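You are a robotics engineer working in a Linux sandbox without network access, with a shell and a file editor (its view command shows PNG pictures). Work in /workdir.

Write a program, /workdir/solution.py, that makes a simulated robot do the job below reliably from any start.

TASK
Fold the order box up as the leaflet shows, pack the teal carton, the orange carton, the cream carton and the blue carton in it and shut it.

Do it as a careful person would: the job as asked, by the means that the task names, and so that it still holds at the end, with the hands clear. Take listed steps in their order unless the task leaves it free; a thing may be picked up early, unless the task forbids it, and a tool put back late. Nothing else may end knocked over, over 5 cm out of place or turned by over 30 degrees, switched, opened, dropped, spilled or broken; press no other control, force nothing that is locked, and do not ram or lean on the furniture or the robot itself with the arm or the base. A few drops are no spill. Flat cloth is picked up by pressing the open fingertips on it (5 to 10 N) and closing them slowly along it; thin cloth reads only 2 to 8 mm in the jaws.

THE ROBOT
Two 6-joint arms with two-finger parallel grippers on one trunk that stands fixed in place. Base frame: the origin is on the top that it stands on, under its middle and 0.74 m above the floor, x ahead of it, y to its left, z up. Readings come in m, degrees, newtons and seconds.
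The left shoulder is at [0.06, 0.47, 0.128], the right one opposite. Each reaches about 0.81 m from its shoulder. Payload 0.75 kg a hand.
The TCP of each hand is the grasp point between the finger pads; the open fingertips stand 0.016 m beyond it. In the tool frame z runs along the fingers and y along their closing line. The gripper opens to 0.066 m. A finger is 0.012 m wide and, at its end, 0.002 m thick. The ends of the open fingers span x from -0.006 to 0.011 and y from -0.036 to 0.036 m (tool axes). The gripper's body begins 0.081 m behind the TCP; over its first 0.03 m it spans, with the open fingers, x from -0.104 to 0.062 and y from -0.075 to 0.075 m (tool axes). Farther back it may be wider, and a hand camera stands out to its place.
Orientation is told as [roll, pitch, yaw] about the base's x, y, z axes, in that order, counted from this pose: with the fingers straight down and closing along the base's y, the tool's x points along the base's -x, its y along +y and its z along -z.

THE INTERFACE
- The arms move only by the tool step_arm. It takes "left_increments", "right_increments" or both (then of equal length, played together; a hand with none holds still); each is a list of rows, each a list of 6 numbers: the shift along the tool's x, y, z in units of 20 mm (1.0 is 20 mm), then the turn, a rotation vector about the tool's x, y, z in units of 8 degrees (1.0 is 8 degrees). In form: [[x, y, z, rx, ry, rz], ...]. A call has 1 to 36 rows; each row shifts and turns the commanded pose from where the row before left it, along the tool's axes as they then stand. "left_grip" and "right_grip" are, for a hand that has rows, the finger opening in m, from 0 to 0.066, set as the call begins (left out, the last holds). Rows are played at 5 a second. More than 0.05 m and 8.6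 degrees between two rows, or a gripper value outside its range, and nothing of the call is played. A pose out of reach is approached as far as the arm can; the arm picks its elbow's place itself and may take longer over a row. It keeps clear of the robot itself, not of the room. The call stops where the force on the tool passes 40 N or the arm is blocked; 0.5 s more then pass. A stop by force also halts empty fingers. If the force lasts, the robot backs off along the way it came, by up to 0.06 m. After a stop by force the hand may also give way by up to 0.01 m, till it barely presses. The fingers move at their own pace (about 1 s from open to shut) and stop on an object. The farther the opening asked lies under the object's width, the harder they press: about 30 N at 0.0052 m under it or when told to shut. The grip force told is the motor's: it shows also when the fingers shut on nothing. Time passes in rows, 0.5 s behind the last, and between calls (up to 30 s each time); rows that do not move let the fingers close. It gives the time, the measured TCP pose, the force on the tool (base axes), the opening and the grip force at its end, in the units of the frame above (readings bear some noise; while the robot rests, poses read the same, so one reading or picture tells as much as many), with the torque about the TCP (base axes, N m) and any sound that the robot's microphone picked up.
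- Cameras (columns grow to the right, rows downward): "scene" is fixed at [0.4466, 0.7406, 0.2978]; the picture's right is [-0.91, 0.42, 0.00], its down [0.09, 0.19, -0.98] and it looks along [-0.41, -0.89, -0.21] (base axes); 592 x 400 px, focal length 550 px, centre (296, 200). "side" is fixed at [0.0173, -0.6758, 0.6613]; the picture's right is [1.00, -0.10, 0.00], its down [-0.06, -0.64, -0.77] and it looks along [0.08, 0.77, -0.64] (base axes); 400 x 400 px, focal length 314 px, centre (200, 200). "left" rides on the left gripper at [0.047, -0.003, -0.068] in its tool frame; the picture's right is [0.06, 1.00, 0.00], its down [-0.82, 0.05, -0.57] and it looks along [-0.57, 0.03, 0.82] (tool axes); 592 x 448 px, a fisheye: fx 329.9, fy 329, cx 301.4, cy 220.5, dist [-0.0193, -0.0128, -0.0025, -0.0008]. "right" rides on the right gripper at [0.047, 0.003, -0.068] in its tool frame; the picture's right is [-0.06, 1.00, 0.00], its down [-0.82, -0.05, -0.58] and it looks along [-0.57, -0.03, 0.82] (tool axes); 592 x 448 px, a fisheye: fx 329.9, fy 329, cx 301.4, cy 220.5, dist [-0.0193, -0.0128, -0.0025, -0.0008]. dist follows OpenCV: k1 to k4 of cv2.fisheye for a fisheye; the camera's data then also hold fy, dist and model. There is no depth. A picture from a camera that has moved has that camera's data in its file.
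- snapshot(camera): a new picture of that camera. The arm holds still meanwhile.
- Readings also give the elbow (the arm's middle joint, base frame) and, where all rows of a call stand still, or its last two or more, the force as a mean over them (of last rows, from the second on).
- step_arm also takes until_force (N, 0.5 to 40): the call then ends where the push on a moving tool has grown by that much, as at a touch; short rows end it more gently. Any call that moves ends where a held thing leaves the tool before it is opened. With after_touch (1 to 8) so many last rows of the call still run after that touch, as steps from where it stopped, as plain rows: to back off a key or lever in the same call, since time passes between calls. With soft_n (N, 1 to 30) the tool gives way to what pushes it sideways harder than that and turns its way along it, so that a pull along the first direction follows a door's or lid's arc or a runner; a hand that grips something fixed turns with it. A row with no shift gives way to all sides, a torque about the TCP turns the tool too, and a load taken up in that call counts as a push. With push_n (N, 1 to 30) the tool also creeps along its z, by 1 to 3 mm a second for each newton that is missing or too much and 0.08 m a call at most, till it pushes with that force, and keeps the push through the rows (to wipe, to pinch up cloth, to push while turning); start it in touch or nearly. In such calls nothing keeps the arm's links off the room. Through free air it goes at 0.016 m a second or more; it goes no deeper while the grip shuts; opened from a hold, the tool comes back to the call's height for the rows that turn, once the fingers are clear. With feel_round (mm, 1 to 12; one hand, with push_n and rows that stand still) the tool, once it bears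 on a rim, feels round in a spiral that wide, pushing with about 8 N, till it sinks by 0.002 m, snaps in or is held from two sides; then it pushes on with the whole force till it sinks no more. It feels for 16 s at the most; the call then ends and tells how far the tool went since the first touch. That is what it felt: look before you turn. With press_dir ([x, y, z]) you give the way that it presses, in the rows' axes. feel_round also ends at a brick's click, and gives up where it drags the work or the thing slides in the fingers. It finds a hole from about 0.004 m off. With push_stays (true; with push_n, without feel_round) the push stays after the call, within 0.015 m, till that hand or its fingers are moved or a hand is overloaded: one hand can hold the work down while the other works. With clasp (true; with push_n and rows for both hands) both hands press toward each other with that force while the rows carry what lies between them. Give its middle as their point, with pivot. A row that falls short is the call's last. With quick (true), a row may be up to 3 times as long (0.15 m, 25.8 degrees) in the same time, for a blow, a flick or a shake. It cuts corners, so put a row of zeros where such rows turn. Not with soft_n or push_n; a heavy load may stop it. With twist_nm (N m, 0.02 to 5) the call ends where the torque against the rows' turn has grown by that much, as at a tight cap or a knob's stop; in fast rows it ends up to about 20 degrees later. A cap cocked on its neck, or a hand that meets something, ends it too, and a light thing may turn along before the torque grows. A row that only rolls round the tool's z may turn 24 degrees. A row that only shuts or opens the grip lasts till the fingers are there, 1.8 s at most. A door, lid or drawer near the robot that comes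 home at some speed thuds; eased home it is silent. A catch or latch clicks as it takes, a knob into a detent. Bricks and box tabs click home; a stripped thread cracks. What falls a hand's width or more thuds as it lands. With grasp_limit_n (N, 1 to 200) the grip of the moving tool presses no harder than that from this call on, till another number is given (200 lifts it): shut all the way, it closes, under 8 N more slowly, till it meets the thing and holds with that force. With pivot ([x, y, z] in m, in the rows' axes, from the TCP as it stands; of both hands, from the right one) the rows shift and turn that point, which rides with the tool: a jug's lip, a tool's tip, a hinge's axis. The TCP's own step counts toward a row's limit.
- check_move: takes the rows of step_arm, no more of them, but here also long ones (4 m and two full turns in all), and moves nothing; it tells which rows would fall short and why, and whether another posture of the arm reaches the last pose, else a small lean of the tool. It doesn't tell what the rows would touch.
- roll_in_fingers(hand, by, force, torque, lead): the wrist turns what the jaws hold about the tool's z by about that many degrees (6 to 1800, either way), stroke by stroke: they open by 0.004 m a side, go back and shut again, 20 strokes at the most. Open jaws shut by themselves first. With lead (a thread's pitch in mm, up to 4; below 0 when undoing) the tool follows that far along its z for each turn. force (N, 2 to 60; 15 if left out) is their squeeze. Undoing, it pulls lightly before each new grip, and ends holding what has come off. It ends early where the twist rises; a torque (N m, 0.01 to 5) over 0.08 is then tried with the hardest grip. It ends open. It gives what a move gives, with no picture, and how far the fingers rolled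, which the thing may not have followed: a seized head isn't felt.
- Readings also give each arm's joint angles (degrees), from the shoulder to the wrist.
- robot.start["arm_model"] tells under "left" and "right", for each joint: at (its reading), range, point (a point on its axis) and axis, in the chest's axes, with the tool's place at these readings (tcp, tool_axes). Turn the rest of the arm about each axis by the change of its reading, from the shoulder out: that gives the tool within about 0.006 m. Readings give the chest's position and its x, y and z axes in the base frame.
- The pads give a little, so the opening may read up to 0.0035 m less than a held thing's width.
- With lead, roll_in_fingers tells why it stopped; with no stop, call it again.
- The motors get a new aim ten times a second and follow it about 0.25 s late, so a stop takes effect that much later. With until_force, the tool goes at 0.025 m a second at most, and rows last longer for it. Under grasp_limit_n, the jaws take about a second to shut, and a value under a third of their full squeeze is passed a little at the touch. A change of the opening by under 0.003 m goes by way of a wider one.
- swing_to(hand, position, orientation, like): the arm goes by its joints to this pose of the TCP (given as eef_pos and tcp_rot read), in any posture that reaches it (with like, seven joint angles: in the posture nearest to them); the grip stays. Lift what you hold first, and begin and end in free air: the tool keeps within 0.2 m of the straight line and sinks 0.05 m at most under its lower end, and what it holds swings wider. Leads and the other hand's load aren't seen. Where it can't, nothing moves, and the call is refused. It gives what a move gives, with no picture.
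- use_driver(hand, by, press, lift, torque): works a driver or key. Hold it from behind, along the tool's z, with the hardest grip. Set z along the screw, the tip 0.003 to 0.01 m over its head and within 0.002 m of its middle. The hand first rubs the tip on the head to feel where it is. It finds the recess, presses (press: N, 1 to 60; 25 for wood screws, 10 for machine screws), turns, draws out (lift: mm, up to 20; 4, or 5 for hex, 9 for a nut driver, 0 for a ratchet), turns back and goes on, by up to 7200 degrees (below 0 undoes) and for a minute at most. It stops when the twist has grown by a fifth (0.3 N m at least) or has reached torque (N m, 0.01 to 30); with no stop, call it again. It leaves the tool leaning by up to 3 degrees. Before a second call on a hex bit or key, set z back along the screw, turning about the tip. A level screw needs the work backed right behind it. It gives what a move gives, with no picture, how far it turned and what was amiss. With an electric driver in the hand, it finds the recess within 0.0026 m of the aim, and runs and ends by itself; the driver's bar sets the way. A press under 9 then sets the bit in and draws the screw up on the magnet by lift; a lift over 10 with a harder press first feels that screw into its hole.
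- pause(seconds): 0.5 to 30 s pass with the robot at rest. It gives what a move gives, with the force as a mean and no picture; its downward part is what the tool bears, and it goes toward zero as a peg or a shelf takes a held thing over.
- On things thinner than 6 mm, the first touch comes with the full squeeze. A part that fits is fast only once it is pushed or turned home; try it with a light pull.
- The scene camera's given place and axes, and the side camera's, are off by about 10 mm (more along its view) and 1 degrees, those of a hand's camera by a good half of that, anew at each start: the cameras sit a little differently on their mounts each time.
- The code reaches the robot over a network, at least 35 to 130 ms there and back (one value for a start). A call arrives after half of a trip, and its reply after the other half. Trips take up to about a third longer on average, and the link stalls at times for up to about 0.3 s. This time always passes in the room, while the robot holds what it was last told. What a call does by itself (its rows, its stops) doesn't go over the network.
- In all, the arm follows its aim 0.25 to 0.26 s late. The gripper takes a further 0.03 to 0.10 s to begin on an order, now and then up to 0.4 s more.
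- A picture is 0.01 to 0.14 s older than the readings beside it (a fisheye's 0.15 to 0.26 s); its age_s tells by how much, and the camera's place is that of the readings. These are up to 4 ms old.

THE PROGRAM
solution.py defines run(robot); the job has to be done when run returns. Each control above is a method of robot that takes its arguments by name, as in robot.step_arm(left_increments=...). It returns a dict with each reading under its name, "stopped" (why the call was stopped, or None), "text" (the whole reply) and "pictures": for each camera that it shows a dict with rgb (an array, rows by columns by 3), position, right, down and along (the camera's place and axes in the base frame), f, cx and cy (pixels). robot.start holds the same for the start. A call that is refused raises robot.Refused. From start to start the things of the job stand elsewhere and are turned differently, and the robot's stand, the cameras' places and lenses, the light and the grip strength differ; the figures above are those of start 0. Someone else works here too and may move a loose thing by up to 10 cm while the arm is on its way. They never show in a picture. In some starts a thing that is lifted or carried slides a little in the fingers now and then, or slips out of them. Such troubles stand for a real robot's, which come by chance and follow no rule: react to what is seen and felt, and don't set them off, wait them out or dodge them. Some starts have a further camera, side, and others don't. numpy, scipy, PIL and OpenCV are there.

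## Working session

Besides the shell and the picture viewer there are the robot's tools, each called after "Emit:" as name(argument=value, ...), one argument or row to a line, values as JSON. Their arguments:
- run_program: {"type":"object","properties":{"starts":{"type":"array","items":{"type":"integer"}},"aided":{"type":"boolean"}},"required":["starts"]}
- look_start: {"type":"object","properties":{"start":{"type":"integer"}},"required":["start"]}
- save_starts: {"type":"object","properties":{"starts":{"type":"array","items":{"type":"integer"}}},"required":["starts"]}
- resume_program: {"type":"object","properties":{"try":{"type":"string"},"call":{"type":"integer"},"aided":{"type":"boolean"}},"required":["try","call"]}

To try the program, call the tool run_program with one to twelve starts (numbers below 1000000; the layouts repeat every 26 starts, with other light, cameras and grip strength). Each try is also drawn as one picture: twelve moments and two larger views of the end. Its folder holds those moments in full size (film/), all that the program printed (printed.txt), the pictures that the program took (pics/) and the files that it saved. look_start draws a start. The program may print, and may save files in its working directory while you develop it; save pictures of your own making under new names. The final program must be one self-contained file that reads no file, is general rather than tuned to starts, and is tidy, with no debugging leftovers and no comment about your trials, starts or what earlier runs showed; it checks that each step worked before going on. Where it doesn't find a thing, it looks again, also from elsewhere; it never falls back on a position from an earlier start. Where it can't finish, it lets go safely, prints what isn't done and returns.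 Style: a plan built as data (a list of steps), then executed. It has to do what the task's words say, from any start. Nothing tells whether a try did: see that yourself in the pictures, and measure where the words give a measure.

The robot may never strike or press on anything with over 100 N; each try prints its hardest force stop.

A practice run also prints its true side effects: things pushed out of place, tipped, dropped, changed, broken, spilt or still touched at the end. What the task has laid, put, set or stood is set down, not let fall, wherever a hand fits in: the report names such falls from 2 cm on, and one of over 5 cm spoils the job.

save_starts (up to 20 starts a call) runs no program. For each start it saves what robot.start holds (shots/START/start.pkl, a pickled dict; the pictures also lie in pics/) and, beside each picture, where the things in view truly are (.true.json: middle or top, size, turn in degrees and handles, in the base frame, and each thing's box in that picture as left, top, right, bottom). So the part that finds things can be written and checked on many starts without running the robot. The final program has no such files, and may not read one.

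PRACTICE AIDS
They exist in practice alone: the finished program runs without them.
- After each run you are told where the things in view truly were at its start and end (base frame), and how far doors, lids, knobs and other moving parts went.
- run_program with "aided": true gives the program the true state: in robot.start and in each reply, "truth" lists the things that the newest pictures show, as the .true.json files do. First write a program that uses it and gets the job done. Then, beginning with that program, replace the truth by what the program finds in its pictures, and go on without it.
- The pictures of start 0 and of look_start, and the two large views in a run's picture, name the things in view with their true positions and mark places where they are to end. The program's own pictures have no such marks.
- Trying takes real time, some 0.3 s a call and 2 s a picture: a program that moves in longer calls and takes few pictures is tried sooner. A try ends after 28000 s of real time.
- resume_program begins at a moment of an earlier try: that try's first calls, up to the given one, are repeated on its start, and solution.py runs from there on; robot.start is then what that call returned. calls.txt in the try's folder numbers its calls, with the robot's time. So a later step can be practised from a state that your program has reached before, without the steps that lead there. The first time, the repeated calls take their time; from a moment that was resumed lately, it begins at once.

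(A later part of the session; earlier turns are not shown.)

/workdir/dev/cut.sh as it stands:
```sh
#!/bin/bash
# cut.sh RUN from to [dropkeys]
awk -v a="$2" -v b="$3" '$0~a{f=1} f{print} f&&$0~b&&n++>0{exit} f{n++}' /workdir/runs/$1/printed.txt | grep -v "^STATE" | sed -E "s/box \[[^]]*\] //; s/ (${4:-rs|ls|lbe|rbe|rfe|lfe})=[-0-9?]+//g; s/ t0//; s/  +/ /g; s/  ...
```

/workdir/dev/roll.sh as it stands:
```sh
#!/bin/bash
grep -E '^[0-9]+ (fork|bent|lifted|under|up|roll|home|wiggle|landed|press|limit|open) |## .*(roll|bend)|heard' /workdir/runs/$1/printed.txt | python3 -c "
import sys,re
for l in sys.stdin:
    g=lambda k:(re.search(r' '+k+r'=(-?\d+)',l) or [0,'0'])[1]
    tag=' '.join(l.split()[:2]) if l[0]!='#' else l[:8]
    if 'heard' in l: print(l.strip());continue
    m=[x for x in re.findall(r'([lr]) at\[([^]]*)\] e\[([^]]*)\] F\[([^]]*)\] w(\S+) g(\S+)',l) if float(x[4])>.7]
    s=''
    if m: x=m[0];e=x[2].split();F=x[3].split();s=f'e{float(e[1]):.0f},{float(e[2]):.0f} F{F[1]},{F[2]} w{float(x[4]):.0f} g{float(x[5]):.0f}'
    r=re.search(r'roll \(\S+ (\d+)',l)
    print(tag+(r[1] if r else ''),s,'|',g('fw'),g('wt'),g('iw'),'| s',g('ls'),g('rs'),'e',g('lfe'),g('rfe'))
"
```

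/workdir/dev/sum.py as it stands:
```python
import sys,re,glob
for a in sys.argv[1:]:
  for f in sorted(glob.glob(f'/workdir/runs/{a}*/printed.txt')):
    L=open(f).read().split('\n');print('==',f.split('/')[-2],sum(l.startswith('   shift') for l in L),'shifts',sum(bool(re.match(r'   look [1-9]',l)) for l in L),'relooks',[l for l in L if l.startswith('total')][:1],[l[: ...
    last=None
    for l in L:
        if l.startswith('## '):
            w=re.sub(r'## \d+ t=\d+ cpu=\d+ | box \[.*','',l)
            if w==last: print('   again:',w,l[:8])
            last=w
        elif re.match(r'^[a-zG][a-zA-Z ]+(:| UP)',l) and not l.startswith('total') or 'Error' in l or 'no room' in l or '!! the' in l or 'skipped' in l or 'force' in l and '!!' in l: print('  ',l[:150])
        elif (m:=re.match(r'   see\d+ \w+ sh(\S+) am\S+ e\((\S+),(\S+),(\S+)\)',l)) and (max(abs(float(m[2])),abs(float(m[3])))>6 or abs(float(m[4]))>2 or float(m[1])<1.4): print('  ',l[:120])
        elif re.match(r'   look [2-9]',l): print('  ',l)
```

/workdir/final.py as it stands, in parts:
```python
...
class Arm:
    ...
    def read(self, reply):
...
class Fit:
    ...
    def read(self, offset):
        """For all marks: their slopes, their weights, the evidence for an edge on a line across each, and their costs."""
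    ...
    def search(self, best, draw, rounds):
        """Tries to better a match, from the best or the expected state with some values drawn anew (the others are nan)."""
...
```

```bash
cd /workdir; for r in 058_start0 058_start13 058_start2 058_start7 059_start26 059_start27 059_start29 059_start30 059_start31 059_start32 059_start34 059_start35 059_start36 059_start38 059_start44; do echo "= $r"; dev/roll.sh $r | grep -vE 'fork|bent|lifted|under|up e|roll56' | sed -E 's/\| s .*//; s/^[0-9]+ //; s/  +/ /g' | tr '\n' ';' | cut -c1-1300; echo; done
```

```text
= 058_start0
## 226 t | 30 6 51 ;roll42 e3,1 F-10,-2 w45 g1 | 90 8 58 ;roll28 e3,3 F-8,0 w43 g0 | 90 13 78 ;roll17 e3,3 F-6,2 w37 g1 | 90 16 96 ;roll9 e1,4 F-2,2 w30 g3 | 87 16 117 ;roll3 e2,7 F1,2 w21 g1 | 90 17 132 ;roll0 e3,7 F2,13 w14 g6 | 90 43 126 ;## 273 t | 52 18 73 ;roll42 e3,-1 F-10,-1 w45 g1 | 90 18 73 ;roll28 e2,-0 F-8,-1 w44 g0 | 88 19 78 ;roll17 e2,1 F-6,0 w35 g1 | 89 24 95 ;roll9 e1,1 F-5,2 w28 g2 | 86 27 113 ;roll3 e1,-2 F-3,2 w16 g15 | 90 31 131 ;roll0 e3,1 F0,8 w14 g5 | 90 44 126 ;## 310 t | 52 21 74 ;roll42 e3,-1 F-9,-3 w45 g1 | 89 21 74 ;roll28 e2,1 F-7,-1 w43 g0 | 87 21 74 ;roll17 e2,2 F-5,0 w37 g0 | 87 26 91 ;roll9 e2,3 F-4,1 w29 g1 | 85 29 107 ;roll3 e3,0 F-3,2 w20 g1 | 89 35 124 ;roll0 e4,1 F1,14 w13 g7 | 91 45 126 ;## 356 t | 52 22 74 ;roll42 e3,-1 F-10,-2 w45 g1 | 90 22 74 ;roll28 e2,0 F-7,-1 w43 g0 | 87 22 75 ;roll17 e-1,0 F-5,1 w35 g2 | 84 27 96 ;roll9 e1,1 F-4,2 w29 g2 | 85 32 107 ;roll3 e3,-1 F-4,0 w22 g4 | 89 35 121 ;roll0 e4,-3 F2,0 w14 g7 | 90 45 126 ;## 402 t | 52 22 74 ;roll42 e3,-0 F-11,-2 w46 g1 | 90 22 74 ;roll28 e1,1 F-8,0 w43 g1 | 87 22 74 ;roll17 e-0,0 F-6,-3 w35 g3 | 86 27 95 ;roll9 e0,1 F-6,0 w29 g2 | 85 31 107 ;roll3 e-0,3 F-1,5 w15 g4 | 90 36 128 ;roll0 e3,-1 F0,8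 w14 g4 | 90 46 125 ;## 453 t | 52 17 74 ;

= 058_start13
## 230 t | 31 11 44 ;roll42 e3,1 F-10,-1 w45 g0 | 90 15 52 ;roll28 e2,2 F-8,-1 w43 g0 | 90 22 69 ;roll17 e1,4 F-6,3 w37 g1 | 90 28 84 ;roll9 e0,5 F-5,4 w27 g2 | 86 28 108 ;roll3 e3,2 F-1,-3 w20 g4 | 90 25 130 ;roll0 e4,6 F4,13 w14 g8 | 91 38 128 ;home e2,6 F2,12 w9 g27 | 91 51 125 ;landed e-2,8 F-1,-5 w8 g14 | 90 59 120 ;press e-2,5 F-1,9 w8 g14 | 90 63 116 ;limit e-1,4 F-1,4 w9 g10 | 90 68 112 ;!! 273 ['heard: click, click'];limit e-1,3 F-1,3 w9 g8 | 90 80 100 ;open e-1,7 F1,-6 w54 g0 | 90 83 97 ;## 285 t | 90 82 97 ;

= 058_start2
## 213 t | 28 2 59 ;roll42 e1,2 F-6,-4 w45 g1 | 90 2 63 ;roll28 e1,3 F-8,2 w43 g1 | 90 6 84 ;roll17 e1,5 F-7,4 w37 g0 | 90 8 101 ;roll9 e1,5 F-8,4 w33 g0 | 87 9 119 ;roll3 e1,10 F-8,3 w19 g16 | 90 12 136 ;roll0 e4,20 F-9,14 w17 g16 | 90 18 134 ;home e3,26 F-6,25 w16 g12 | 90 27 131 ;wiggle e3,11 F-6,2 w14 g20 | 90 34 130 ;wiggle e3,12 F1,-6 w13 g20 | 90 37 128 ;wiggle e2,11 F4,3 w12 g20 | 91 42 127 ;wiggle e2,11 F-1,-7 w11 g20 | 91 45 126 ;wiggle e2,11 F-1,2 w10 g17 | 91 49 125 ;landed e1,10 F4,7 w8 g15 | 91 58 121 ;press e1,12 F0,10 w8 g15 | 90 62 118 ;!! 249 ['heard: click, click'];limit e1,10 F2,10 w9 g9 | 90 81 100 ;limit e1,9 F-6,7 w9 g6 | 90 85 96 ;open e3,10 F2,-5 w55 g0 | 90 87 94 ;## 263 t | 89 86 93 ;

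= 058_start7
## 220 t | 28 4 56 ;roll42 e1,2 F-6,-4 w45 g2 | 90 4 62 ;roll28 e1,5 F-9,2 w43 g0 | 90 7 80 ;roll17 e1,6 F-9,2 w37 g1 | 90 10 100 ;roll9 e1,6 F-9,4 w28 g3 | 90 11 122 ;roll3 e3,8 F0,5 w22 g9 | 90 12 136 ;roll0 e4,16 F-8,11 w16 g16 | 90 27 132 ;home e3,20 F-2,20 w13 g28 | 91 35 130 ;wiggle e2,10 F-1,2 w11 g26 | 91 44 127 ;wiggle e2,10 F-1,-7 w10 g24 | 91 50 125 ;landed e3,13 F-2,-5 w9 g14 | 91 56 122 ;press e2,11 F4,11 w8 g16 | 90 60 119 ;limit e2,10 F3,6 w9 g11 | 90 74 106 ;!! 252 ['heard: click, click'];limit e1,8 F-4,4 w9 g6 | 90 82 98 ;open e1,10 F-2,-5 w55 g0 | 90 85 95 ;## 265 t | 89 84 95 ;

= 059_start26
## 242 t | 32 8 47 ;roll42 e4,2 F-10,-1 w46 g1 | 90 10 56 ;roll28 e4,3 F-7,0 w43 g0 | 90 16 74 ;roll17 e3,4 F-7,2 w37 g1 | 90 20 92 ;roll9 e2,5 F-4,3 w30 g2 | 86 19 113 ;roll3 e4,6 F-2,2 w22 g2 | 90 20 131 ;roll0 e5,9 F3,17 w15 g8 | 90 36 129 ;home e2,8 F2,14 w10 g15 | 91 50 124 ;landed e-1,6 F-1,-4 w8 g16 | 90 59 120 ;press e-1,5 F-2,7 w8 g15 | 90 60 119 ;limit e-1,5 F-3,7 w8 g16 | 90 61 118 ;limit e-1,5 F-2,5 w8 g15 | 90 62 118 ;press e-1,5 F-2,5 w8 g16 | 90 63 116 ;open e-1,8 F0,-6 w55 g0 | 90 69 108 ;## 300 t | 52 38 75 ;roll42 e1,-0 F-11,0 w46 g0 | 90 38 75 ;roll28 e0,-0 F-9,-1 w43 g0 | 89 38 75 ;roll17 e-1,0 F-6,-1 w38 g1 | 86 40 80 ;roll9 e-1,-1 F-5,0 w30 g2 | 85 45 95 ;roll3 e1,-0 F-3,2 w22 g2 | 88 50 107 ;roll0 e2,-3 F-3,1 w14 g2 | 90 55 118 ;home e-0,-4 F-4,0 w8 g22 | 91 59 121 ;landed e-2,5 F-1,-5 w8 g14 | 90 60 119 ;press e-1,2 F-3,2 w8 g14 | 90 64 116 ;limit e-1,1 F-1,2 w9 g11 | 90 68 112 ;!! 334 ['heard: click, click'];limit e1,-0 F-2,0 w9 g6 | 90 80 100 ;open e-1,5 F0,-5 w55 g0 | 90 83 97 ;## 346 t | 89 82 97 ;

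= 059_start27
## 226 t | 32 13 42 ;roll42 e4,2 F-11,-2 w46 g1 | 90 16 48 ;roll28 e3,3 F-7,0 w43 g0 | 90 24 64 ;roll17 e3,4 F-7,2 w37 g1 | 90 31 80 ;roll9 e2,4 F-4,4 w28 g2 | 89 32 103 ;roll3 e4,2 F-2,3 w24 g1 | 89 29 123 ;roll0 e4,4 F0,18 w14 g11 | 91 42 127 ;home e2,2 F0,14 w8 g26 | 91 57 122 ;landed e0,4 F0,-3 w8 g16 | 90 59 120 ;press e0,2 F0,12 w9 g17 | 90 77 103 ;!! 267 ['heard: click, click'];limit e1,1 F0,11 w9 g10 | 90 81 99 ;limit e1,1 F0,9 w9 g7 | 90 83 97 ;open e2,-1 F2,-6 w54 g0 | 91 86 93 ;## 280 t | 89 87 92 ;

= 059_start29
## 205 t | 32 7 48 ;roll42 e3,2 F-9,1 w45 g1 | 90 8 57 ;roll28 e4,3 F-8,2 w43 g0 | 90 13 75 ;roll17 e5,4 F-10,1 w37 g1 | 90 16 92 ;roll9 e4,6 F-9,6 w29 g3 | 90 19 108 ;roll3 e4,9 F-13,5 w22 g3 | 90 16 130 ;roll0 e6,16 F-12,14 w16 g17 | 90 23 133 ;home e5,21 F-3,25 w13 g33 | 91 35 130 ;wiggle e4,10 F-9,3 w10 g27 | 91 45 126 ;landed e3,9 F-5,3 w9 g14 | 91 57 121 ;press e3,8 F0,11 w9 g18 | 90 75 105 ;!! 237 ['heard: click, click'];limit e4,8 F-8,9 w9 g11 | 90 84 97 ;limit e4,8 F0,9 w9 g8 | 90 86 94 ;open e4,7 F0,-5 w55 g0 | 90 88 93 ;## 251 t | 89 87 92 ;

= 059_start30
## 226 t | 29 7 50 ;roll42 e4,2 F-11,-1 w45 g1 | 90 7 53 ;roll28 e3,3 F-9,1 w43 g0 | 90 12 73 ;roll17 e3,3 F-6,1 w37 g0 | 90 16 92 ;roll9 e2,8 F-3,0 w30 g4 | 84 15 110 ;roll3 e4,9 F-1,4 w21 g2 | 90 16 133 ;roll0 e7,12 F2,18 w15 g9 | 90 34 130 ;home e4,12 F3,18 w11 g21 | 91 48 126 ;wiggle e4,4 F1,-2 w8 g18 | 91 57 122 ;landed e1,4 F0,0 w8 g18 | 90 59 120 ;press e1,5 F0,6 w8 g18 | 90 60 119 ;limit e1,4 F0,5 w9 g11 | 90 73 108 ;!! 271 ['heard: click, click'];limit e1,3 F0,4 w9 g7 | 90 81 100 ;open e-0,8 F0,-6 w55 g0 | 90 86 94 ;## 276 t | 89 85 94 ;

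= 059_start31
## 239 t | 31 6 49 ;roll42 e4,1 F-11,-2 w45 g1 | 90 8 57 ;roll28 e4,2 F-7,0 w43 g0 | 90 13 77 ;roll17 e3,3 F-6,2 w37 g0 | 90 17 95 ;roll9 e2,3 F-5,2 w30 g2 | 85 17 116 ;roll3 e3,4 F-3,2 w21 g1 | 90 16 134 ;roll0 e6,10 F4,20 w16 g12 | 91 27 133 ;home e3,12 F3,23 w11 g28 | 91 43 128 ;wiggle e1,6 F0,2 w9 g22 | 91 54 123 ;landed e1,6 F-1,3 w8 g16 | 90 59 120 ;press e0,7 F0,11 w8 g16 | 90 66 114 ;!! 283 ['heard: click, click'];limit e1,5 F2,8 w9 g11 | 90 80 100 ;limit e1,5 F2,5 w9 g6 | 90 83 98 ;open e-0,6 F-1,-5 w55 g0 | 90 86 94 ;## 289 t | 89 85 94 ;

= 059_start32
## 203 t | 29 3 56 ;roll42 e2,1 F-4,-6 w45 g1 | 90 4 63 ;roll28 e2,4 F-8,3 w44 g0 | 90 7 82 ;roll17 e2,5 F-7,3 w37 g1 | 90 10 100 ;roll9 e3,4 F-8,4 w35 g4 | 88 10 119 ;roll3 e3,7 F-5,1 w21 g6 | 90 20 128 ;roll0 e4,15 F-6,11 w15 g13 | 90 35 127 ;home e2,18 F-2,21 w10 g22 | 91 50 124 ;landed e3,15 F-1,-5 w8 g16 | 90 59 120 ;press e3,10 F3,9 w8 g17 | 90 64 116 ;!! 233 ['heard: click, click'];limit e3,8 F4,7 w9 g10 | 90 81 100 ;limit e3,8 F3,6 w9 g6 | 90 82 98 ;open e2,11 F3,-4 w55 g0 | 90 83 97 ;## 239 t | 89 82 97 ;

= 059_start34
## 306 t | 30 7 50 ;roll42 e3,2 F-10,-2 w46 g1 | 90 8 55 ;roll28 e3,1 F-9,-1 w44 g1 | 90 12 76 ;roll17 e2,3 F-7,1 w37 g1 | 90 16 93 ;roll9 e0,5 F-3,0 w28 g2 | 85 15 116 ;roll3 e3,6 F0,-1 w21 g5 | 90 16 132 ;roll0 e4,8 F2,13 w15 g8 | 90 38 128 ;home e3,6 F1,11 w11 g16 | 91 50 125 ;wiggle e2,3 F0,-1 w8 g19 | 91 57 122 ;landed e2,2 F1,0 w8 g19 | 90 59 120 ;press e2,4 F1,6 w8 g19 | 90 61 119 ;limit e2,3 F0,4 w9 g11 | 90 69 111 ;!! 351 ['heard: click, click'];limit e2,2 F1,4 w9 g8 | 90 80 101 ;open e1,5 F0,-5 w55 g0 | 90 85 96 ;## 356 t | 89 84 95 ;

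= 059_start35
## 214 t | 26 2 62 ;roll42 e2,2 F-5,-4 w45 g2 | 90 2 63 ;roll28 e2,4 F-7,2 w43 g0 | 90 5 82 ;roll17 e2,4 F-7,3 w37 g0 | 90 8 102 ;roll9 e2,4 F-3,4 w30 g4 | 89 8 121 ;roll3 e4,10 F-4,6 w22 g3 | 90 9 133 ;roll0 e6,19 F-7,16 w18 g14 | 90 18 134 ;home e4,24 F-3,24 w14 g21 | 90 33 130 ;wiggle e4,10 F-7,3 w12 g18 | 90 39 128 ;wiggle e3,10 F0,-6 w12 g17 | 90 40 127 ;wiggle e4,10 F5,6 w12 g16 | 91 42 127 ;wiggle e4,11 F2,-6 w12 g15 | 91 44 126 ;wiggle e4,10 F1,4 w11 g15 | 91 45 126 ;wiggle e3,10 F2,-8 w10 g24 | 91 48 126 ;landed e5,13 F3,-4 w9 g13 | 91 54 122 ;press e3,11 F1,10 w8 g13 | 90 62 118 ;!! 250 ['heard: click, click'];limit e3,9 F2,9 w9 g11 | 90 80 100 ;limit e3,9 F5,9 w9 g7 | 90 82 98 ;open e3,11 F1,-5 w55 g0 | 90 85 96 ;## 256 t | 89 83 96 ;

= 059_start36
## 205 t | 27 3 58 ;roll42 e3,1 F-4,-6 w46 g1 | 90 3 62 ;roll28 e-5,1 F-13,4 w48 g19 | 73 0 95 ;roll17 e-3,4 F-13,8 w45 g18 | 73 0 106 ;roll9 e0,5 F-11,6 w43 g17 | 74 2 115 ;## 236 t | 49 3 67 ;roll42 e3,-0 F-4,-6 w45 g0 | 90 3 67 ;roll28 e2,3 F-7,2 w43 g0 | 90 5 82 ;roll17 e3,5 F-7,3 w37 g0 | 90 8 100 ;roll9 e3,5 F-7,4 w30 g2 | 89 10 119 ;roll3 e3,5 F-5,10 w20 g18 | 90 15 135 ;roll0 e5,10 F-4,16 w16 g9 | 90 31 130 ;home e3,11 F-2,21 w12 g17 | 91 44 126 ;wiggle e2,5 F2,8 w10 g15 | 91 50 124 ;landed e1,4 F2,8 w8 g15 | 90 60 120 ;!! 266 ['heard: click, click'];press e1,3 F2,13 w9 g17 | 90 80 101 ;limit e1,3 F0,13 w9 g11 | 90 82 99 ;limit e1,2 F2,10 w9 g7 | 90 84 97 ;open e-1,-2 F0,-6 w54 g0 | 90 85 95 ;## 281 t | 89 84 95 ;

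= 059_start38
## 257 t | 30 45 10 ;roll42 e4,1 F-10,-2 w45 g1 | 90 51 10 ;roll28 e4,2 F-7,1 w43 g0 | 90 71 12 ;roll17 e4,2 F-6,1 w37 g0 | 90 90 15 ;roll9 e4,6 F-3,3 w29 g3 | 90 98 22 ;roll3 e4,10 F3,5 w22 g3 | 88 95 50 ;roll0 e6,18 F6,32 w17 g20 | 89 97 62 ;## 307 t | 51 56 34 ;roll42 e3,-1 F-9,-2 w46 g1 | 90 56 34 ;roll28 e2,1 F-8,0 w43 g0 | 87 58 34 ;roll17 e2,1 F-7,0 w37 g0 | 89 73 39 ;roll9 e1,2 F-5,2 w27 g3 | 87 86 50 ;roll3 e3,-0 F-4,3 w21 g2 | 89 96 59 ;roll0 e6,6 F3,26 w18 g32 | 89 96 64 ;home e6,8 F4,31 w18 g32 | 89 95 64 ;wiggle e5,6 F3,20 w18 g32 | 89 94 66 ;wiggle e5,6 F3,8 w18 g32 | 89 94 66 ;wiggle e5,6 F2,19 w18 g31 | 89 93 68 ;wiggle e5,6 F5,7 w18 g31 | 89 92 69 ;wiggle e4,6 F5,16 w18 g30 | 89 91 71 ;wiggle e4,6 F3,7 w18 g29 | 89 90 72 ;wiggle e4,6 F3,15 w17 g29 | 89 88 75 ;## 351 t | 52 56 42 ;roll42 e4,0 F-8,-2 w45 g0 | 86 56 42 ;roll28 e2,-0 F-8,-2 w43 g1 | 83 56 42 ;roll17 e2,1 F-6,0 w37 g0 | 82 71 48 ;roll9 e4,1 F-3,1 w29 g1 | 86 79 58 ;roll3 e5,-1 F-2,1 w20 g1 | 89 93 67 ;roll0 e9,5 F4,26 w18 g33 | 89 92 69 ;home e8,7 F5,30 w18 g33 | 89 91 70 ;wiggle e8,5 F4,21 w18 g33 | 89 89 73 ;wiggle e8,6 F5,12 w17 g33 | 89 89 74 ;wiggle e6,6 F2,21 w14 g33 | 89 78 90 ;wiggle e6,6 F5,6 w14 g32 | 89 77 92 ;wiggle e3,6 F5,19 w8 g33 | 90 70 110 ;!! 389 ['heard: click, click'];landed e3,5 

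= 059_start44
## 240 t | 28 3 57 ;roll42 e2,1 F-4,-5 w46 g1 | 90 3 64 ;roll28 e1,2 F-9,3 w43 g0 | 90 6 83 ;roll17 e1,2 F-6,2 w37 g5 | 90 8 105 ;roll9 e0,5 F-5,-3 w28 g2 | 88 9 120 ;roll3 e3,11 F-7,5 w21 g2 | 90 10 132 ;roll0 e5,21 F-9,17 w16 g15 | 90 21 133 ;home e4,26 F-3,27 w12 g28 | 91 36 129 ;wiggle e2,11 F2,4 w10 g25 | 91 46 126 ;landed e1,10 F0,6 w8 g15 | 91 58 121 ;press e2,10 F-1,8 w9 g16 | 90 77 103 ;!! 272 ['heard: click, click'];limit e2,10 F0,7 w9 g11 | 90 80 100 ;limit e2,9 F0,8 w9 g6 | 90 82 98 ;open e2,10 F0,-5 w54 g0 | 90 84 96 ;## 285 t | 89 83 96 ;
```

```bash
cd /workdir; for r in 058_start13 058_start2 058_start7 059_start26 059_start27 059_start29 059_start30 059_start31 059_start32 059_start34 059_start35 059_start36 059_start37 059_start44; do echo -n "$r: "; awk '/ under /{f=1} /^## /{f=0} f' runs/$r/printed.txt | grep -E 'left the tool|^[0-9]+ (roll \(0.0(28|23|17)|home|wiggle|landed|limit)' | sed -E 's/.*left the tool.*/LEFT/; s/^[0-9]+ (roll \([0-9.]+, )?([a-z0-9]+)[ ,].* w([0-9]+\.[0-9]) g([0-9.]+).*/\2 w\3 g\4/' | tr '\n' ';'; echo; done; grep -n '' runs/059_start26/calls.txt | sed -n '278,290p' | cut -c1-300
```

```text
058_start13: 9 w27.4 g2.1;LEFT;3 w20.2 g3.8;0 w14.2 g8.2;home w9.4 g27.1;landed w8.4 g14.5;limit w8.6 g10.5;limit w9.0 g7.7;
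058_start2: 9 w32.6 g0.1;LEFT;3 w19.2 g16.3;0 w17.4 g15.5;home w15.8 g12.5;wiggle w13.6 g20.2;wiggle w12.8 g19.6;wiggle w11.5 g19.7;wiggle w10.9 g19.6;wiggle w9.9 g17.3;landed w8.3 g15.2;limit w9.0 g9.1;limit w9.1 g6.4;
058_start7: 9 w27.5 g2.9;LEFT;3 w21.5 g9.4;0 w15.7 g16.2;home w13.3 g28.2;wiggle w10.7 g26.2;wiggle w9.6 g23.7;landed w8.7 g14.1;limit w8.7 g11.4;limit w9.0 g6.4;
059_start26: 9 w29.7 g1.9;LEFT;LEFT;LEFT;3 w21.6 g1.6;0 w15.1 g8.1;home w10.5 g14.9;landed w8.4 g15.7;limit w8.4 g15.8;limit w8.4 g15.2;9 w29.7 g2.3;3 w21.9 g2.1;LEFT;LEFT;0 w13.5 g2.0;home w8.4 g21.6;landed w8.4 g13.7;limit w8.6 g11.2;limit w9.2 g6.2;
059_start27: 9 w28.1 g1.7;3 w24.1 g1.2;0 w13.6 g10.9;home w8.1 g25.7;landed w8.4 g16.3;limit w8.7 g10.0;limit w9.0 g6.7;
059_start29: 9 w29.3 g2.8;LEFT;LEFT;3 w21.8 g2.9;0 w16.4 g17.2;home w12.9 g32.9;wiggle w10.5 g26.7;landed w8.6 g13.7;limit w9.0 g10.9;limit w9.0 g7.6;
059_start30: LEFT;9 w30.1 g3.7;LEFT;3 w20.8 g1.6;0 w15.4 g8.8;home w10.6 g20.7;wiggle w8.3 g17.8;landed w8.3 g17.7;limit w8.6 g11.1;limit w9.0 g7.4;
059_start31: 9 w29.6 g1.9;LEFT;LEFT;3 w21.1 g1.3;0 w15.6 g12.4;home w11.1 g27.6;wiggle w8.7 g21.5;landed w8.3 g16.1;limit w8.8 g10.6;limit w9.2 g5.8;
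059_start32: 9 w34.6 g3.7;LEFT;3 w20.8 g6.5;0 w14.7 g12.6;home w9.9 g22.2;landed w8.3 g16.4;limit w9.0 g10.5;limit w9.0 g6.5;
059_start34: LEFT;LEFT;9 w28.5 g1.9;3 w21.1 g4.6;0 w14.8 g7.9;home w10.7 g16.1;wiggle w8.1 g19.4;landed w8.1 g19.4;limit w8.9 g11.4;limit w8.9 g7.6;
059_start35: 9 w30.1 g4.1;LEFT;3 w22.1 g3.1;0 w17.5 g13.9;home w13.9 g21.4;wiggle w12.4 g17.7;wiggle w12.2 g16.8;wiggle w11.9 g16.0;wiggle w11.5 g15.1;wiggle w11.2 g15.0;wiggle w9.9 g24.1;landed w9.2 g12.9;limit w8.8 g11.1;limit w9.2 g7.2;
059_start36: 9 w42.6 g16.9;9 w29.8 g2.0;3 w20.3 g17.7;0 w15.9 g8.8;home w12.0 g17.3;wiggle w10.5 g14.8;landed w8.3 g15.3;limit w8.8 g11.2;limit w9.1 g6.8;
059_start37: 9 w41.8 g27.2;9 w40.9 g28.9;9 w27.3 g3.8;LEFT;3 w19.4 g6.1;0 w15.9 g17.1;home w12.8 g29.8;wiggle w9.9 g24.7;landed w8.7 g14.0;limit w8.7 g9.7;limit w9.0 g6.4;9 w27.3 g1.9;3 w19.1 g1.4;0 w16.5 g0.6;9 w27.0 g2.8;LEFT;3 w18.6 g3.0;LEFT;0 w12.2 g3.6;home w8.1 g18.0;landed w8.4 g18.4;limit w8.4 g18.1;limit w8.4 g18.7;
059_start44: LEFT;9 w28.5 g2.2;3 w21.4 g2.3;0 w15.8 g14.8;home w12.4 g28.2;wiggle w10.2 g25.1;landed w8.4 g15.0;limit w9.0 g11.4;limit w9.3 g6.1;
278:278 504.9 s step_arm
279:279 507.6 s swing_to
280:280 511.7 s swing_to
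281:281 512.9 s swing_to
282:282 513.9 s pause
283:283 513.9 s snapshot
284:284 515.9 s step_arm
285:285 517.4 s step_arm
286:286 518.6 s step_arm
287:287 519.8 s step_arm
288:288 520.9 s step_arm
289:289 522.5 s step_arm
290:290 524.9 s step_arm
```

```bash
cd /workdir; python3 - <<'E'
import re,glob
for f in sorted(glob.glob('runs/05[89]_*/printed.txt')):
    L=open(f).read().split('\n')
    for i,l in enumerate(L):
        if re.match(r'\d+ landed',l):
            see=[x for x in L[i-3:i] if 'see' in x]
            use=[x for x in L[:i] if 'use room' in x][-1].split('||')[-1]
            o=f.split('/')[1][4:]+' '+(re.search(r'e\(\S+\)',see[-1])[0] if see else '')+use[:48]
            for m in L[i:i+8]:
                if 'heard' in m: o+=' CLICK'
                x=[x for x in re.findall(r'([lr]) at\[([^]]*)\] e\[([^]]*)\] F\[([^]]*)\] w(\S+) g(\S+)',m) if float(x[4])<.7]
                if x and re.match(r'\d+ (landed|press|limit)',m):
                    x=x[0];o+=f" |{m.split()[1][:2]} v{x[1].split()[1]} z{x[1].split()[2]} F{x[3].split()[2]} t{re.search(r'wt=(\d+)',m)[1]}"
            print(o)
E
```

```text
start13 e(-1.3,1.0,0.0) l c2 [ 78 -66  54] z[-0.3  0.  -1. ] x[-0. -1.  |la v-67 z56 F10 t59 |pr v-66 z54 F28 t63 |li v-66 z54 F27 t68 CLICK |li v-65 z52 F25 t80
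start2 e(-1.1,0.3,-0.3) l c5 [-78 -66  54] z[ 0.4 -0.2 -0.9] x[-0.4 -0. |la v-66 z54 F7 t58 |pr v-65 z54 F29 t62 CLICK |li v-65 z52 F29 t81 |li v-64 z51 F29 t85
start7 e(1.3,0.6,0.2) l c6 [-78 -66  54] z[ 0.3 -0.3 -0.9] x[ 0.7  0. |la v-67 z55 F8 t56 |pr v-66 z55 F28 t60 |li v-66 z54 F28 t74 CLICK |li v-66 z52 F28 t82
start26 e(-1.5,0.5,-0.5) l c2 [ 78 -66  54] z[-0.3  0.  -1. ] x[ 0.  1.  |la v-68 z55 F6 t59 |pr v-68 z53 F26 t60 |li v-67 z53 F26 t61 |li v-67 z53 F27 t62 |pr v-68 z53 F34 t63
start26 e(-1.0,1.3,-0.1) l c2 [ 78 -66  54] z[-0.3  0.  -1. ] x[-0. -1.  |la v-67 z55 F10 t60 |pr v-66 z54 F26 t64 |li v-65 z53 F25 t68 CLICK |li v-64 z51 F26 t80
start27 e(0.4,0.9,-0.2) l c2 [ 78 -66  54] z[-0.3  0.  -1. ] x[-0. -1.  |la v-66 z55 F7 t59 |pr v-65 z52 F26 t77 CLICK |li v-65 z52 F27 t81 |li v-65 z51 F26 t83
start29 e(-0.5,-0.4,0.3) l c4 [-60 -66  54] z[ 0.5  0.  -0.9] x[-0. -1.  |la v-66 z55 F8 t57 |pr v-65 z52 F32 t75 CLICK |li v-65 z52 F30 t84 |li v-64 z51 F30 t86
start30 e(0.2,0.3,0.2) l c2 [ 78 -66  54] z[-0.3  0.  -1. ] x[ 0.  1.  |la v-68 z55 F9 t59 |pr v-67 z54 F28 t60 |li v-66 z53 F27 t73 CLICK |li v-66 z52 F28 t81
start31 e(-1.5,-0.3,-0.5) l c2 [ 78 -66  54] z[-0.3  0.  -1. ] x[-0. -1.  |la v-69 z55 F10 t59 |pr v-68 z54 F26 t66 CLICK |li v-67 z52 F28 t80 |li v-67 z52 F28 t83
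start32 e(2.2,0.3,0.5) l c8 [-78 -66  54] z[ 0.5 -0.5 -0.8] x[-0.7 -0. |la v-67 z55 F6 t59 |pr v-66 z54 F27 t64 CLICK |li v-65 z52 F28 t81 |li v-65 z51 F28 t82
start34 e(-1.5,-0.3,0.0) l c2 [ 78 -66  54] z[-0.3  0.  -1. ] x[-0. -1.  |la v-67 z56 F9 t59 |pr v-67 z56 F34 t61 |li v-67 z55 F27 t69 CLICK |li v-66 z53 F28 t80
start35 e(4.4,-2.0,-0.3) l c8 [-78 -66  54] z[ 0.5 -0.5 -0.8] x[-0.7 -0. |la v-66 z57 F8 t54 |pr v-65 z56 F28 t62 CLICK |li v-64 z54 F29 t80 |li v-64 z54 F28 t82
start36 e(-0.8,-0.5,-0.7) l c8 [-60 -66  54] z[ 0.5 -0.5 -0.8] x[-0.7 -0. |la v-66 z54 F5 t60 CLICK |pr v-65 z50 F28 t80 |li v-64 z50 F30 t82 |li v-64 z50 F29 t84
start37 e(3.2,3.5,0.5) l c8 [-60 -66  54] z[ 0.5 -0.5 -0.8] x[-0.7 -0. |la v-66 z53 F6 t57 |pr v-66 z51 F29 t63 |li v-66 z51 F29 t68 |li v-66 z51 F29 t70 |pr v-66 z51 F33 t71
start37 e(0.5,0.3,1.1) l c8 [-60 -66  54] z[ 0.5 -0.5 -0.8] x[-0.7 -0. |la v-66 z55 F8 t60 |pr v-66 z52 F26 t61 |li v-66 z52 F27 t62 |li v-66 z52 F28 t63 |pr v-67 z52 F33 t65
start38 e(0.5,0.2,0.2) l c2 [ 78 -66  54] z[-0.3  0.  -1. ] x[ 0.  1.  |la v-67 z52 F9 t80 |pr v-67 z51 F32 t93 |li v-67 z51 F33 t93 |li v-67 z51 F32 t94
start44 e(0.3,-0.7,0.5) l c8 [-60 -66  54] z[ 0.5 -0.5 -0.8] x[-0.7 -0. |la v-66 z55 F6 t58 |pr v-65 z52 F28 t77 CLICK |li v-65 z51 F28 t80 |li v-65 z51 F30 t82
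```

```bash
cd /workdir; python3 dev/sum.py 059_start38; W=220 dev/cut.sh 059_start38 '^## .* left front ear' '^## 257' | head -40; W=200 dev/cut.sh 059_start38 '^## .*survey' '^## .*left side' xx | head -50
```

```text
== 059_start38 26 shifts 8 relooks ['total 131 flsu:9 '] ['## 855 t=1329 cpu=179 END box ']
     !! 51 ['stopped in row 12 (right hand): the force on the tool passed its limit at 50 N (the readings are from after the stop); the commanded pose is
   fold the left side up: a move was cut short: stopped in row 12 (right hand): the force on the tool passed its limit at 50 N (the readings are from aft
   again: fold the left side up ## 85 t=
      !! the robot refuses: it found no way there; nothing moved
     !! 290 ['stopped in row 3 (right hand): the force on the tool passed its limit at 44 N (the readings are from after the stop); the commanded pose is
   roll the inner wall into its slots: a move was cut short: stopped in row 3 (right hand): the force on the tool passed its limit at 44 N (the readings 
   roll the inner wall into its slots: the inner wall does not come up to the ears
   again: roll the inner wall into its slots ## 351 t
   again: roll the inner wall into its slots ## 403 t
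   fold the left wing up: the left arm did not arrive: stopped (left hand): the arm was blocked (hand on the other arm); the commanded pose is now the me
   again: fold the left wing up ## 512 t
      !! the robot refuses: it found no way there; nothing moved
## 211 turn the left front ear in 118.0 bw=-1 l=1
 shift [225. -62.] 118 -> [ 200. -160.] 40 8
 use room 20 r c0 [-97 0 28] z[ 0. 0. -1.] x[0. 1. 0.] q5 49
 see214 glance sh2.11 am47 e(-1.2,0.5,-0.4)
 look 0 [51.16 2.21 43.66] True True
 see221 look sh2.21 am44 e(-1.8,-1.3,-0.3)
 use room 20 r c5 [ 0 -143 4] z[ 0. 0.1 -1. ] x[-1. -0. -0.] q5 49 || l c6 [ 0 35 3] z[-0. -0.7 -0.7] x[ 1. -0. -0.] q5 33
 see224 glance sh2.14 am50 e(-1.2,-1.4,-0.3)
 see230 glance sh1.90 am24 e(0.6,0.4,-0.3)
prise z0=1.5 g4.1 g6.2 N20 at[0.24 0.96 1.45] z[ 0.15 0. -0.99] -> g6.8 w47 at[-83.98 0.69 37.18] 40.0 iw=22 wt=26
 see237 glance sh2.05 am25 e(1.5,0.3,-0.3) inner:12/6 top:-1/9 front:3/-0
238 land 1.5 r at[ 0 -157 21] e[-0.1 -0.7 3.5] F[ 0 -1 10] w54.1 g0.1 40.0 iw=6 wt=9
239 top l at[-6 35 4] e[-2.9 3.4 -0.5] F[-1 1 25] w0.0 g24.6 | r at[ -1 -111 31] e[-1.5 0.4 0.3] F[ 1 -2 2] w55.0 g0.5 40.0 iw=13 wt=17 fw=10
240 fork l at[-6 35 4] e[-2.9 3.4 -0.5] F[-2 0 26] w0.0 g24.9 | r at[ -4 -124 16] e[-0.3 8.1 0.8] F[-6 8 1] w2.2 g32.6 40.0 iw=15 wt=22 fw=12
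241 half l at[-6 35 4] e[-3.2 3.2 -0.5] F[-2 0 24] w0.0 g25.1 | r at[ -5 -123 9] e[-0.9 3.3 -3.7] F[4 2 0] w2.2 g33.2 40.0 iw=23 wt=64 fw=1
242 bent l at[-6 35 4] e[-3.2 3.2 -0.5] F[-2 1 24] w0.0 g24.4 | r at[ -5 -121 8] e[-1.5 1.9 -3.9] F[-3 -2 7] w2.2 g32.9 40.0 iw=21 wt=91
244 lifted l at[-6 35 5] e[-3.1 3.2 0.5] F[-1 2 26] w0.0 g24.6 | r at[ -5 -90 56] e[-1.4 3.9 -2.8] F[ 4 -3 -13] w2.0 g32.5 40.0 t2 iw=8 wt=39 fw=64 bw=2
 look 0 [57.8 1.81 75.84] True True
 look 1 [162.93 2.01 165.75] True True
 see257 look sh2.01 am166 e(0.4,0.2,-0.4) inner:27/10 top:27/45
## 257 bend the front wall up 40.0 iw=10 wt=45 fw=30
## 34 survey 84.0 
 [ 0.8 0.59 -0.37 -3.56 0.78 0.01] [-1.04 4.02 5.07] [ 0.44 0.03 -0.06] [-0.28 -0.19 0.59]
 [-0.42 -0.19 -0.14 2.76 -0.29 1.02] [ 6.95 1.24 -7.71] [ 0.36 -0.26 0.08] [0.28 0.21 0.08]
total 131 flsu:9 
 ->(22,-12,100)n4 toll0/0 frsu:15 trfei:20 trbei:20 
 ->(22,-6,120)n3 toll0/0 tlbei:17 tlfei:20 
 ->(20,-16,40)n8 toll1/0 bfwu:20 
 ->(22,-12,80)n4 toll0/1 riwiis:17 
 ->(6,-18,-60)n14 toll1/0 cbw:20 ffu:20 flwu:20 frwu:18 
 ->(22,-8,-160)n10 toll0/0 rl:16 ptc:20 poc:20 pcc:20 pbc:20 sl:20
 use room 9 r c7 [-115 0 4] z[ 0.1 0. -1. ] x[-0. -1. -0.] q5 26 || l c5 [13 0 3] z[-0.5 0. -0.9] x[-0.9 -0. 0.5] q5 27
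 see37 glance sh2.44 am41 e(-0.4,-0.2,-0.0)
 see43 glance sh2.43 am38 e(-1.3,-0.3,-0.1)
prise z0=0.3 g6.0 N14 at[ 0.88 -0.54 0.47] z[ 0.16 0. -0.99] -> g9.8 w48 at[-37.67 -0.32 24.47] 84.0 ls=30
 see49 glance sh2.49 am39 e(-1.6,0.4,-0.1)
50 land -0.1 r at[-136 -13 19] e[-0.7 -1.2 1.9] F[-14 2 21] w54.3 g0.1 84.0 ls=9
 !! 51 ['stopped in row 12 (right hand): the force on the tool passed its limit at 50 N (the readings are from after the stop); the commanded pose is now the measured one']
fold the left side up: a move was cut short: stopped in row 12 (right hand): the force on the tool passed its limit at 50 N (the readings are from after the stop); the commanded pose is now the measur
 look 0 [77.14 2.07 77.15] True False
 look 1 [163.12 2.14 149.77] True False
 see66 look sh2.14 am150 e(-1.0,-0.5,-0.1)
## 66 fold the left side up 85.0 ls=26
```

```bash
cd /workdir; W=230 dev/cut.sh 059_start38 '^## .* fold the flap' '^## 512' | head -30; sed -n '478,500p' runs/059_start38/calls.txt; ls runs/059_start38 | grep -v '^v' | head -40
```

```text
## 468 fold the flap up -60.0 iw=88? wt=91? fw=89? bw=10 lf=65
 use room 20 l c5 [-125 199 19] z[ 0.6 0.3 -0.8] x[ 0.4 -0.9 -0. ] q5 38 || r c6 [-12 190 3] z[-0.7 0. -0.7] x[ 0. 1. -0.] q5 45
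 see473 glance sh1.94 am18 e(0.5,-0.1,0.2)
474 lid down r at[-13 191 4] e[-0.6 1.4 2.9] F[2 0 8] w0.0 g23.9 -60.0 t10 iw=88 wt=91? fw=89? bw=10 lf=65
 !! 476 ['stopped (left hand): the arm was blocked (hand on the other arm); the commanded pose is now the measured one']
fold the left wing up: the left arm did not arrive: stopped (left hand): the arm was blocked (hand on the other arm); the commanded pose is now the measured one
 look 0 [45.43 1.95 48.53] True False
 look 1 [135.96 2.03 135.81] True False
 see490 look sh2.03 am136 e(0.2,-0.1,0.5)
## 490 fold the left wing up -61.0 iw=88 wt=91 fw=89 bw=9 l=-1? lf=65?
 use room 20 l c5 [-125 199 19] z[ 0.6 0.3 -0.8] x[ 0.4 -0.9 -0. ] q5 37 || r c6 [-12 190 3] z[-0.7 0. -0.7] x[ 0. 1. -0.] q5 44
 see493 glance sh2.14 am37 e(0.4,-0.5,0.4)
494 lid down r at[-14 190 4] e[-2.1 -0. 2.8] F[0 0 8] w0.0 g23.8 -61.0 t9 iw=88? wt=91? fw=89? bw=9 lf=65
 see498 glance sh2.41 am28 e(-0.5,-0.7,0.3)
499 land 0.9 l at[-126 199 20] e[-1.2 -0.3 2.9] F[-4 0 11] w54.8 g0.2 -61.0 t3 iw=88? wt=91? fw=89? bw=9 lf=65
500 top l at[-104 198 23] e[-2.1 -0.7 -0.6] F[-8 4 0] w55.0 g0.4 | r at[-13 190 16] e[-1.4 0.2 0.7] F[-1 0 -5] w0.0 g24.4 -61.0 t3 iw=88? wt=91? fw=89? bw=9 l=-1 lf=65
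501 pressed l at[-102 198 26] e[-0.1 -1.4 0.5] F[-2 0 -9] w55.7 g1.9 | r at[-10 190 4] e[ 1.2 -0.3 -0.2] F[ 3 1 25] w0.0 g24.2 -61.0 t10 iw=88? wt=91? fw=89? bw=10 llw=16 rlw=2 lf=65
502 first 0 l at[-100 197 30] e[-2.9 -1.5 -5. ] F[ -5 -1 -11] w55.7 g2.4 | r at[-10 190 4] e[ 1.2 -0.3 -0.3] F[ 3 1 26] w0.0 g24.2 -61.0 t10 iw=88? wt=91? fw=89? bw=10 llw=21 rlw=2 lf=65
503 first 3 l at[-94 197 39] e[-2.5 -1.7 -5.6] F[-10 2 -3] w55.7 g2.5 | r at[-10 190 4] e[ 1.2 -0.3 -0.3] F[ 2 1 25] w0.0 g23.6 -61.0 t10 iw=88? wt=91? fw=89? bw=10 llw=39 rlw=2 lf=65
504 first 4 l at[-82 197 49] e[-2.2 -2.1 -2.6] F[-14 5 -1] w55.7 g1.3 | r at[-11 190 4] e[ 1.1 -0.2 -0.2] F[ 2 1 24] w0.0 g24.0 -61.0 t10 iw=88? wt=91? fw=89? bw=10 llw=64 rlw=2 lf=65
 over 5 152.14090608174476 0.025208051360796523 [-5. 13.5 4.5] -61.0 t10 iw=88? wt=91? fw=89? bw=10 llw=140 rlw=2 lf=65
 over 6 160.44695781566023 0.025671314941679332 [-3.9 11.7 5.6] -61.0 t10 iw=88 wt=91? fw=89? bw=10 llw=152 rlw=2 lf=65
507 held l at[-50 195 29] e[-4.2 -4. -5.4] F[-9 0 6] w55.2 g0.1 | r at[-11 190 4] e[ 1.1 -0. -0.2] F[ 3 -2 25] w0.0 g23.3 -61.0 t10 iw=88 wt=91? fw=89? bw=10 llw=154 rlw=1 lf=65
 look 0 [59.05 2.11 55.31] True True
 see512 look sh2.11 am55 e(-0.0,-0.0,-0.5)
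## 512 fold the left wing up -61.0 iw=88? wt=91? fw=89? bw=10 llw=91 rlw=1 lf=65
478 812.0 s swing_to
479 813.3 s step_arm
480 814.1 s swing_to
481 815.2 s pause
482 815.2 s snapshot
483 815.3 s snapshot
484 818.9 s swing_to
485 820.3 s step_arm
486 824.0 s swing_to
487 826.2 s step_arm
488 827.2 s pause
489 827.3 s snapshot
490 827.4 s snapshot
491 832.5 s swing_to
492 833.5 s pause
493 833.7 s snapshot
494 836.2 s step_arm
495 837.0 s step_arm
496 840.3 s swing_to
497 841.4 s pause
498 841.4 s snapshot
499 843.9 s step_arm
500 845.5 s step_arm
calls.txt
film
film.png
log.pkl
pics
printed.txt
solution.py
state120.pkl
state137.pkl
state155.pkl
state184.pkl
state211.pkl
state257.pkl
state34.pkl
state403.pkl
state443.pkl
state468.pkl
state512.pkl
state538.pkl
state565.pkl
state707.pkl
state732.pkl
state757.pkl
state782.pkl
state845.pkl
state85.pkl
```

```bash
cd /workdir; python3 dev/sum.py 059_start34 059_start32 059_start29 059_start36 059_start44 059_start27 059_start30 059_start35 059_start31| cut -c1-170
```

```text
== 059_start34 7 shifts 6 relooks ['total 163 '] ['## 603 t=985 cpu=149 END box [']
   turn the right front ear in: a move was cut short: out of reach
   turn the right front ear in: a move was cut short: out of reach
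   again: turn the right front ear in ## 174 t
   again: turn the right front ear in ## 201 t
== 059_start32 3 shifts 7 relooks ['total 70 flsu:17 '] ['## 570 t=1005 cpu=321 END box ']
   again: fold the left wing up ## 349 t
   shut the lid: the flap does not go in
      look 2 [ 39.67   1.31 170.51] True False
      look 3 [ 97.22   1.46 245.09] True False
   again: shut the lid ## 557 t
      !! the robot refuses: it found no way there; nothing moved
== 059_start29 7 shifts 3 relooks ['total 76 flsu:9 frsu:9 '] ['## 548 t=938 cpu=210 END box [']
      !! the robot refuses: it found no way there; nothing moved
   again: fold the left wing up ## 381 t
   again: fold the left wing up ## 413 t
   pack the orange carton: there is no room for the hands
   pack the orange carton: there is no room for the hands
   again: pack the orange carton ## 483 t
   pack the orange carton: there is no room for the hands
   again: pack the orange carton ## 501 t
   pack the orange carton: there is no room for the hands
   again: pack the orange carton ## 519 t
   pack the orange carton: there is no room for the hands
   again: pack the orange carton ## 537 t
   GAVE UP it does not work
== 059_start36 3 shifts 3 relooks ['total 218 '] ['## 551 t=906 cpu=213 END box [']
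   roll the inner wall into its slots: the fingers have caught the inner wall's edge
   again: roll the inner wall into its slots ## 281 t
   again: fold the right wing up ## 422 t
   pack the blue carton: the fingers have missed the blue carton
   again: pack the blue carton ## 517 t
== 059_start44 5 shifts 2 relooks ['total 128 '] ['## 528 t=879 cpu=185 END box [']
      no room at [176.84 108.43   0.  ] -73.3458703854512
   again: fold the left wing up ## 396 t
== 059_start27 7 shifts 1 relooks ['total 132 flsu:12 '] ['## 503 t=866 cpu=143 END box [']
== 059_start30 6 shifts 3 relooks ['total 151 '] ['## 517 t=875 cpu=148 END box [']
      see43 glance sh2.48 am30 e(7.2,6.0,0.1)
      see267 glance sh1.24 am36 e(0.2,0.3,0.2)
== 059_start35 3 shifts 1 relooks ['total 82 flsu:20 '] ['## 472 t=800 cpu=190 END box [']
== 059_start31 7 shifts 4 relooks ['total 562 '] ['## 592 t=971 cpu=154 END box [']
   pack the orange carton: the left arm did not arrive: stopped (left hand): the held thing left the tool; the commanded pose is now the measured one
     !! 476 ['stopped in row 5 (left hand): the force on the tool passed its limit at 46 N (the readings are from after the stop); the commanded pose is 
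   pack the orange carton: a move was cut short: stopped in row 5 (left hand): the force on the tool passed its limit at 46 N (the readings are from afte
   again: pack the orange carton ## 484 t
   again: pack the orange carton ## 509 t
   pack the cream carton: the fingers have missed the cream carton
   again: pack the cream carton ## 543 t
```

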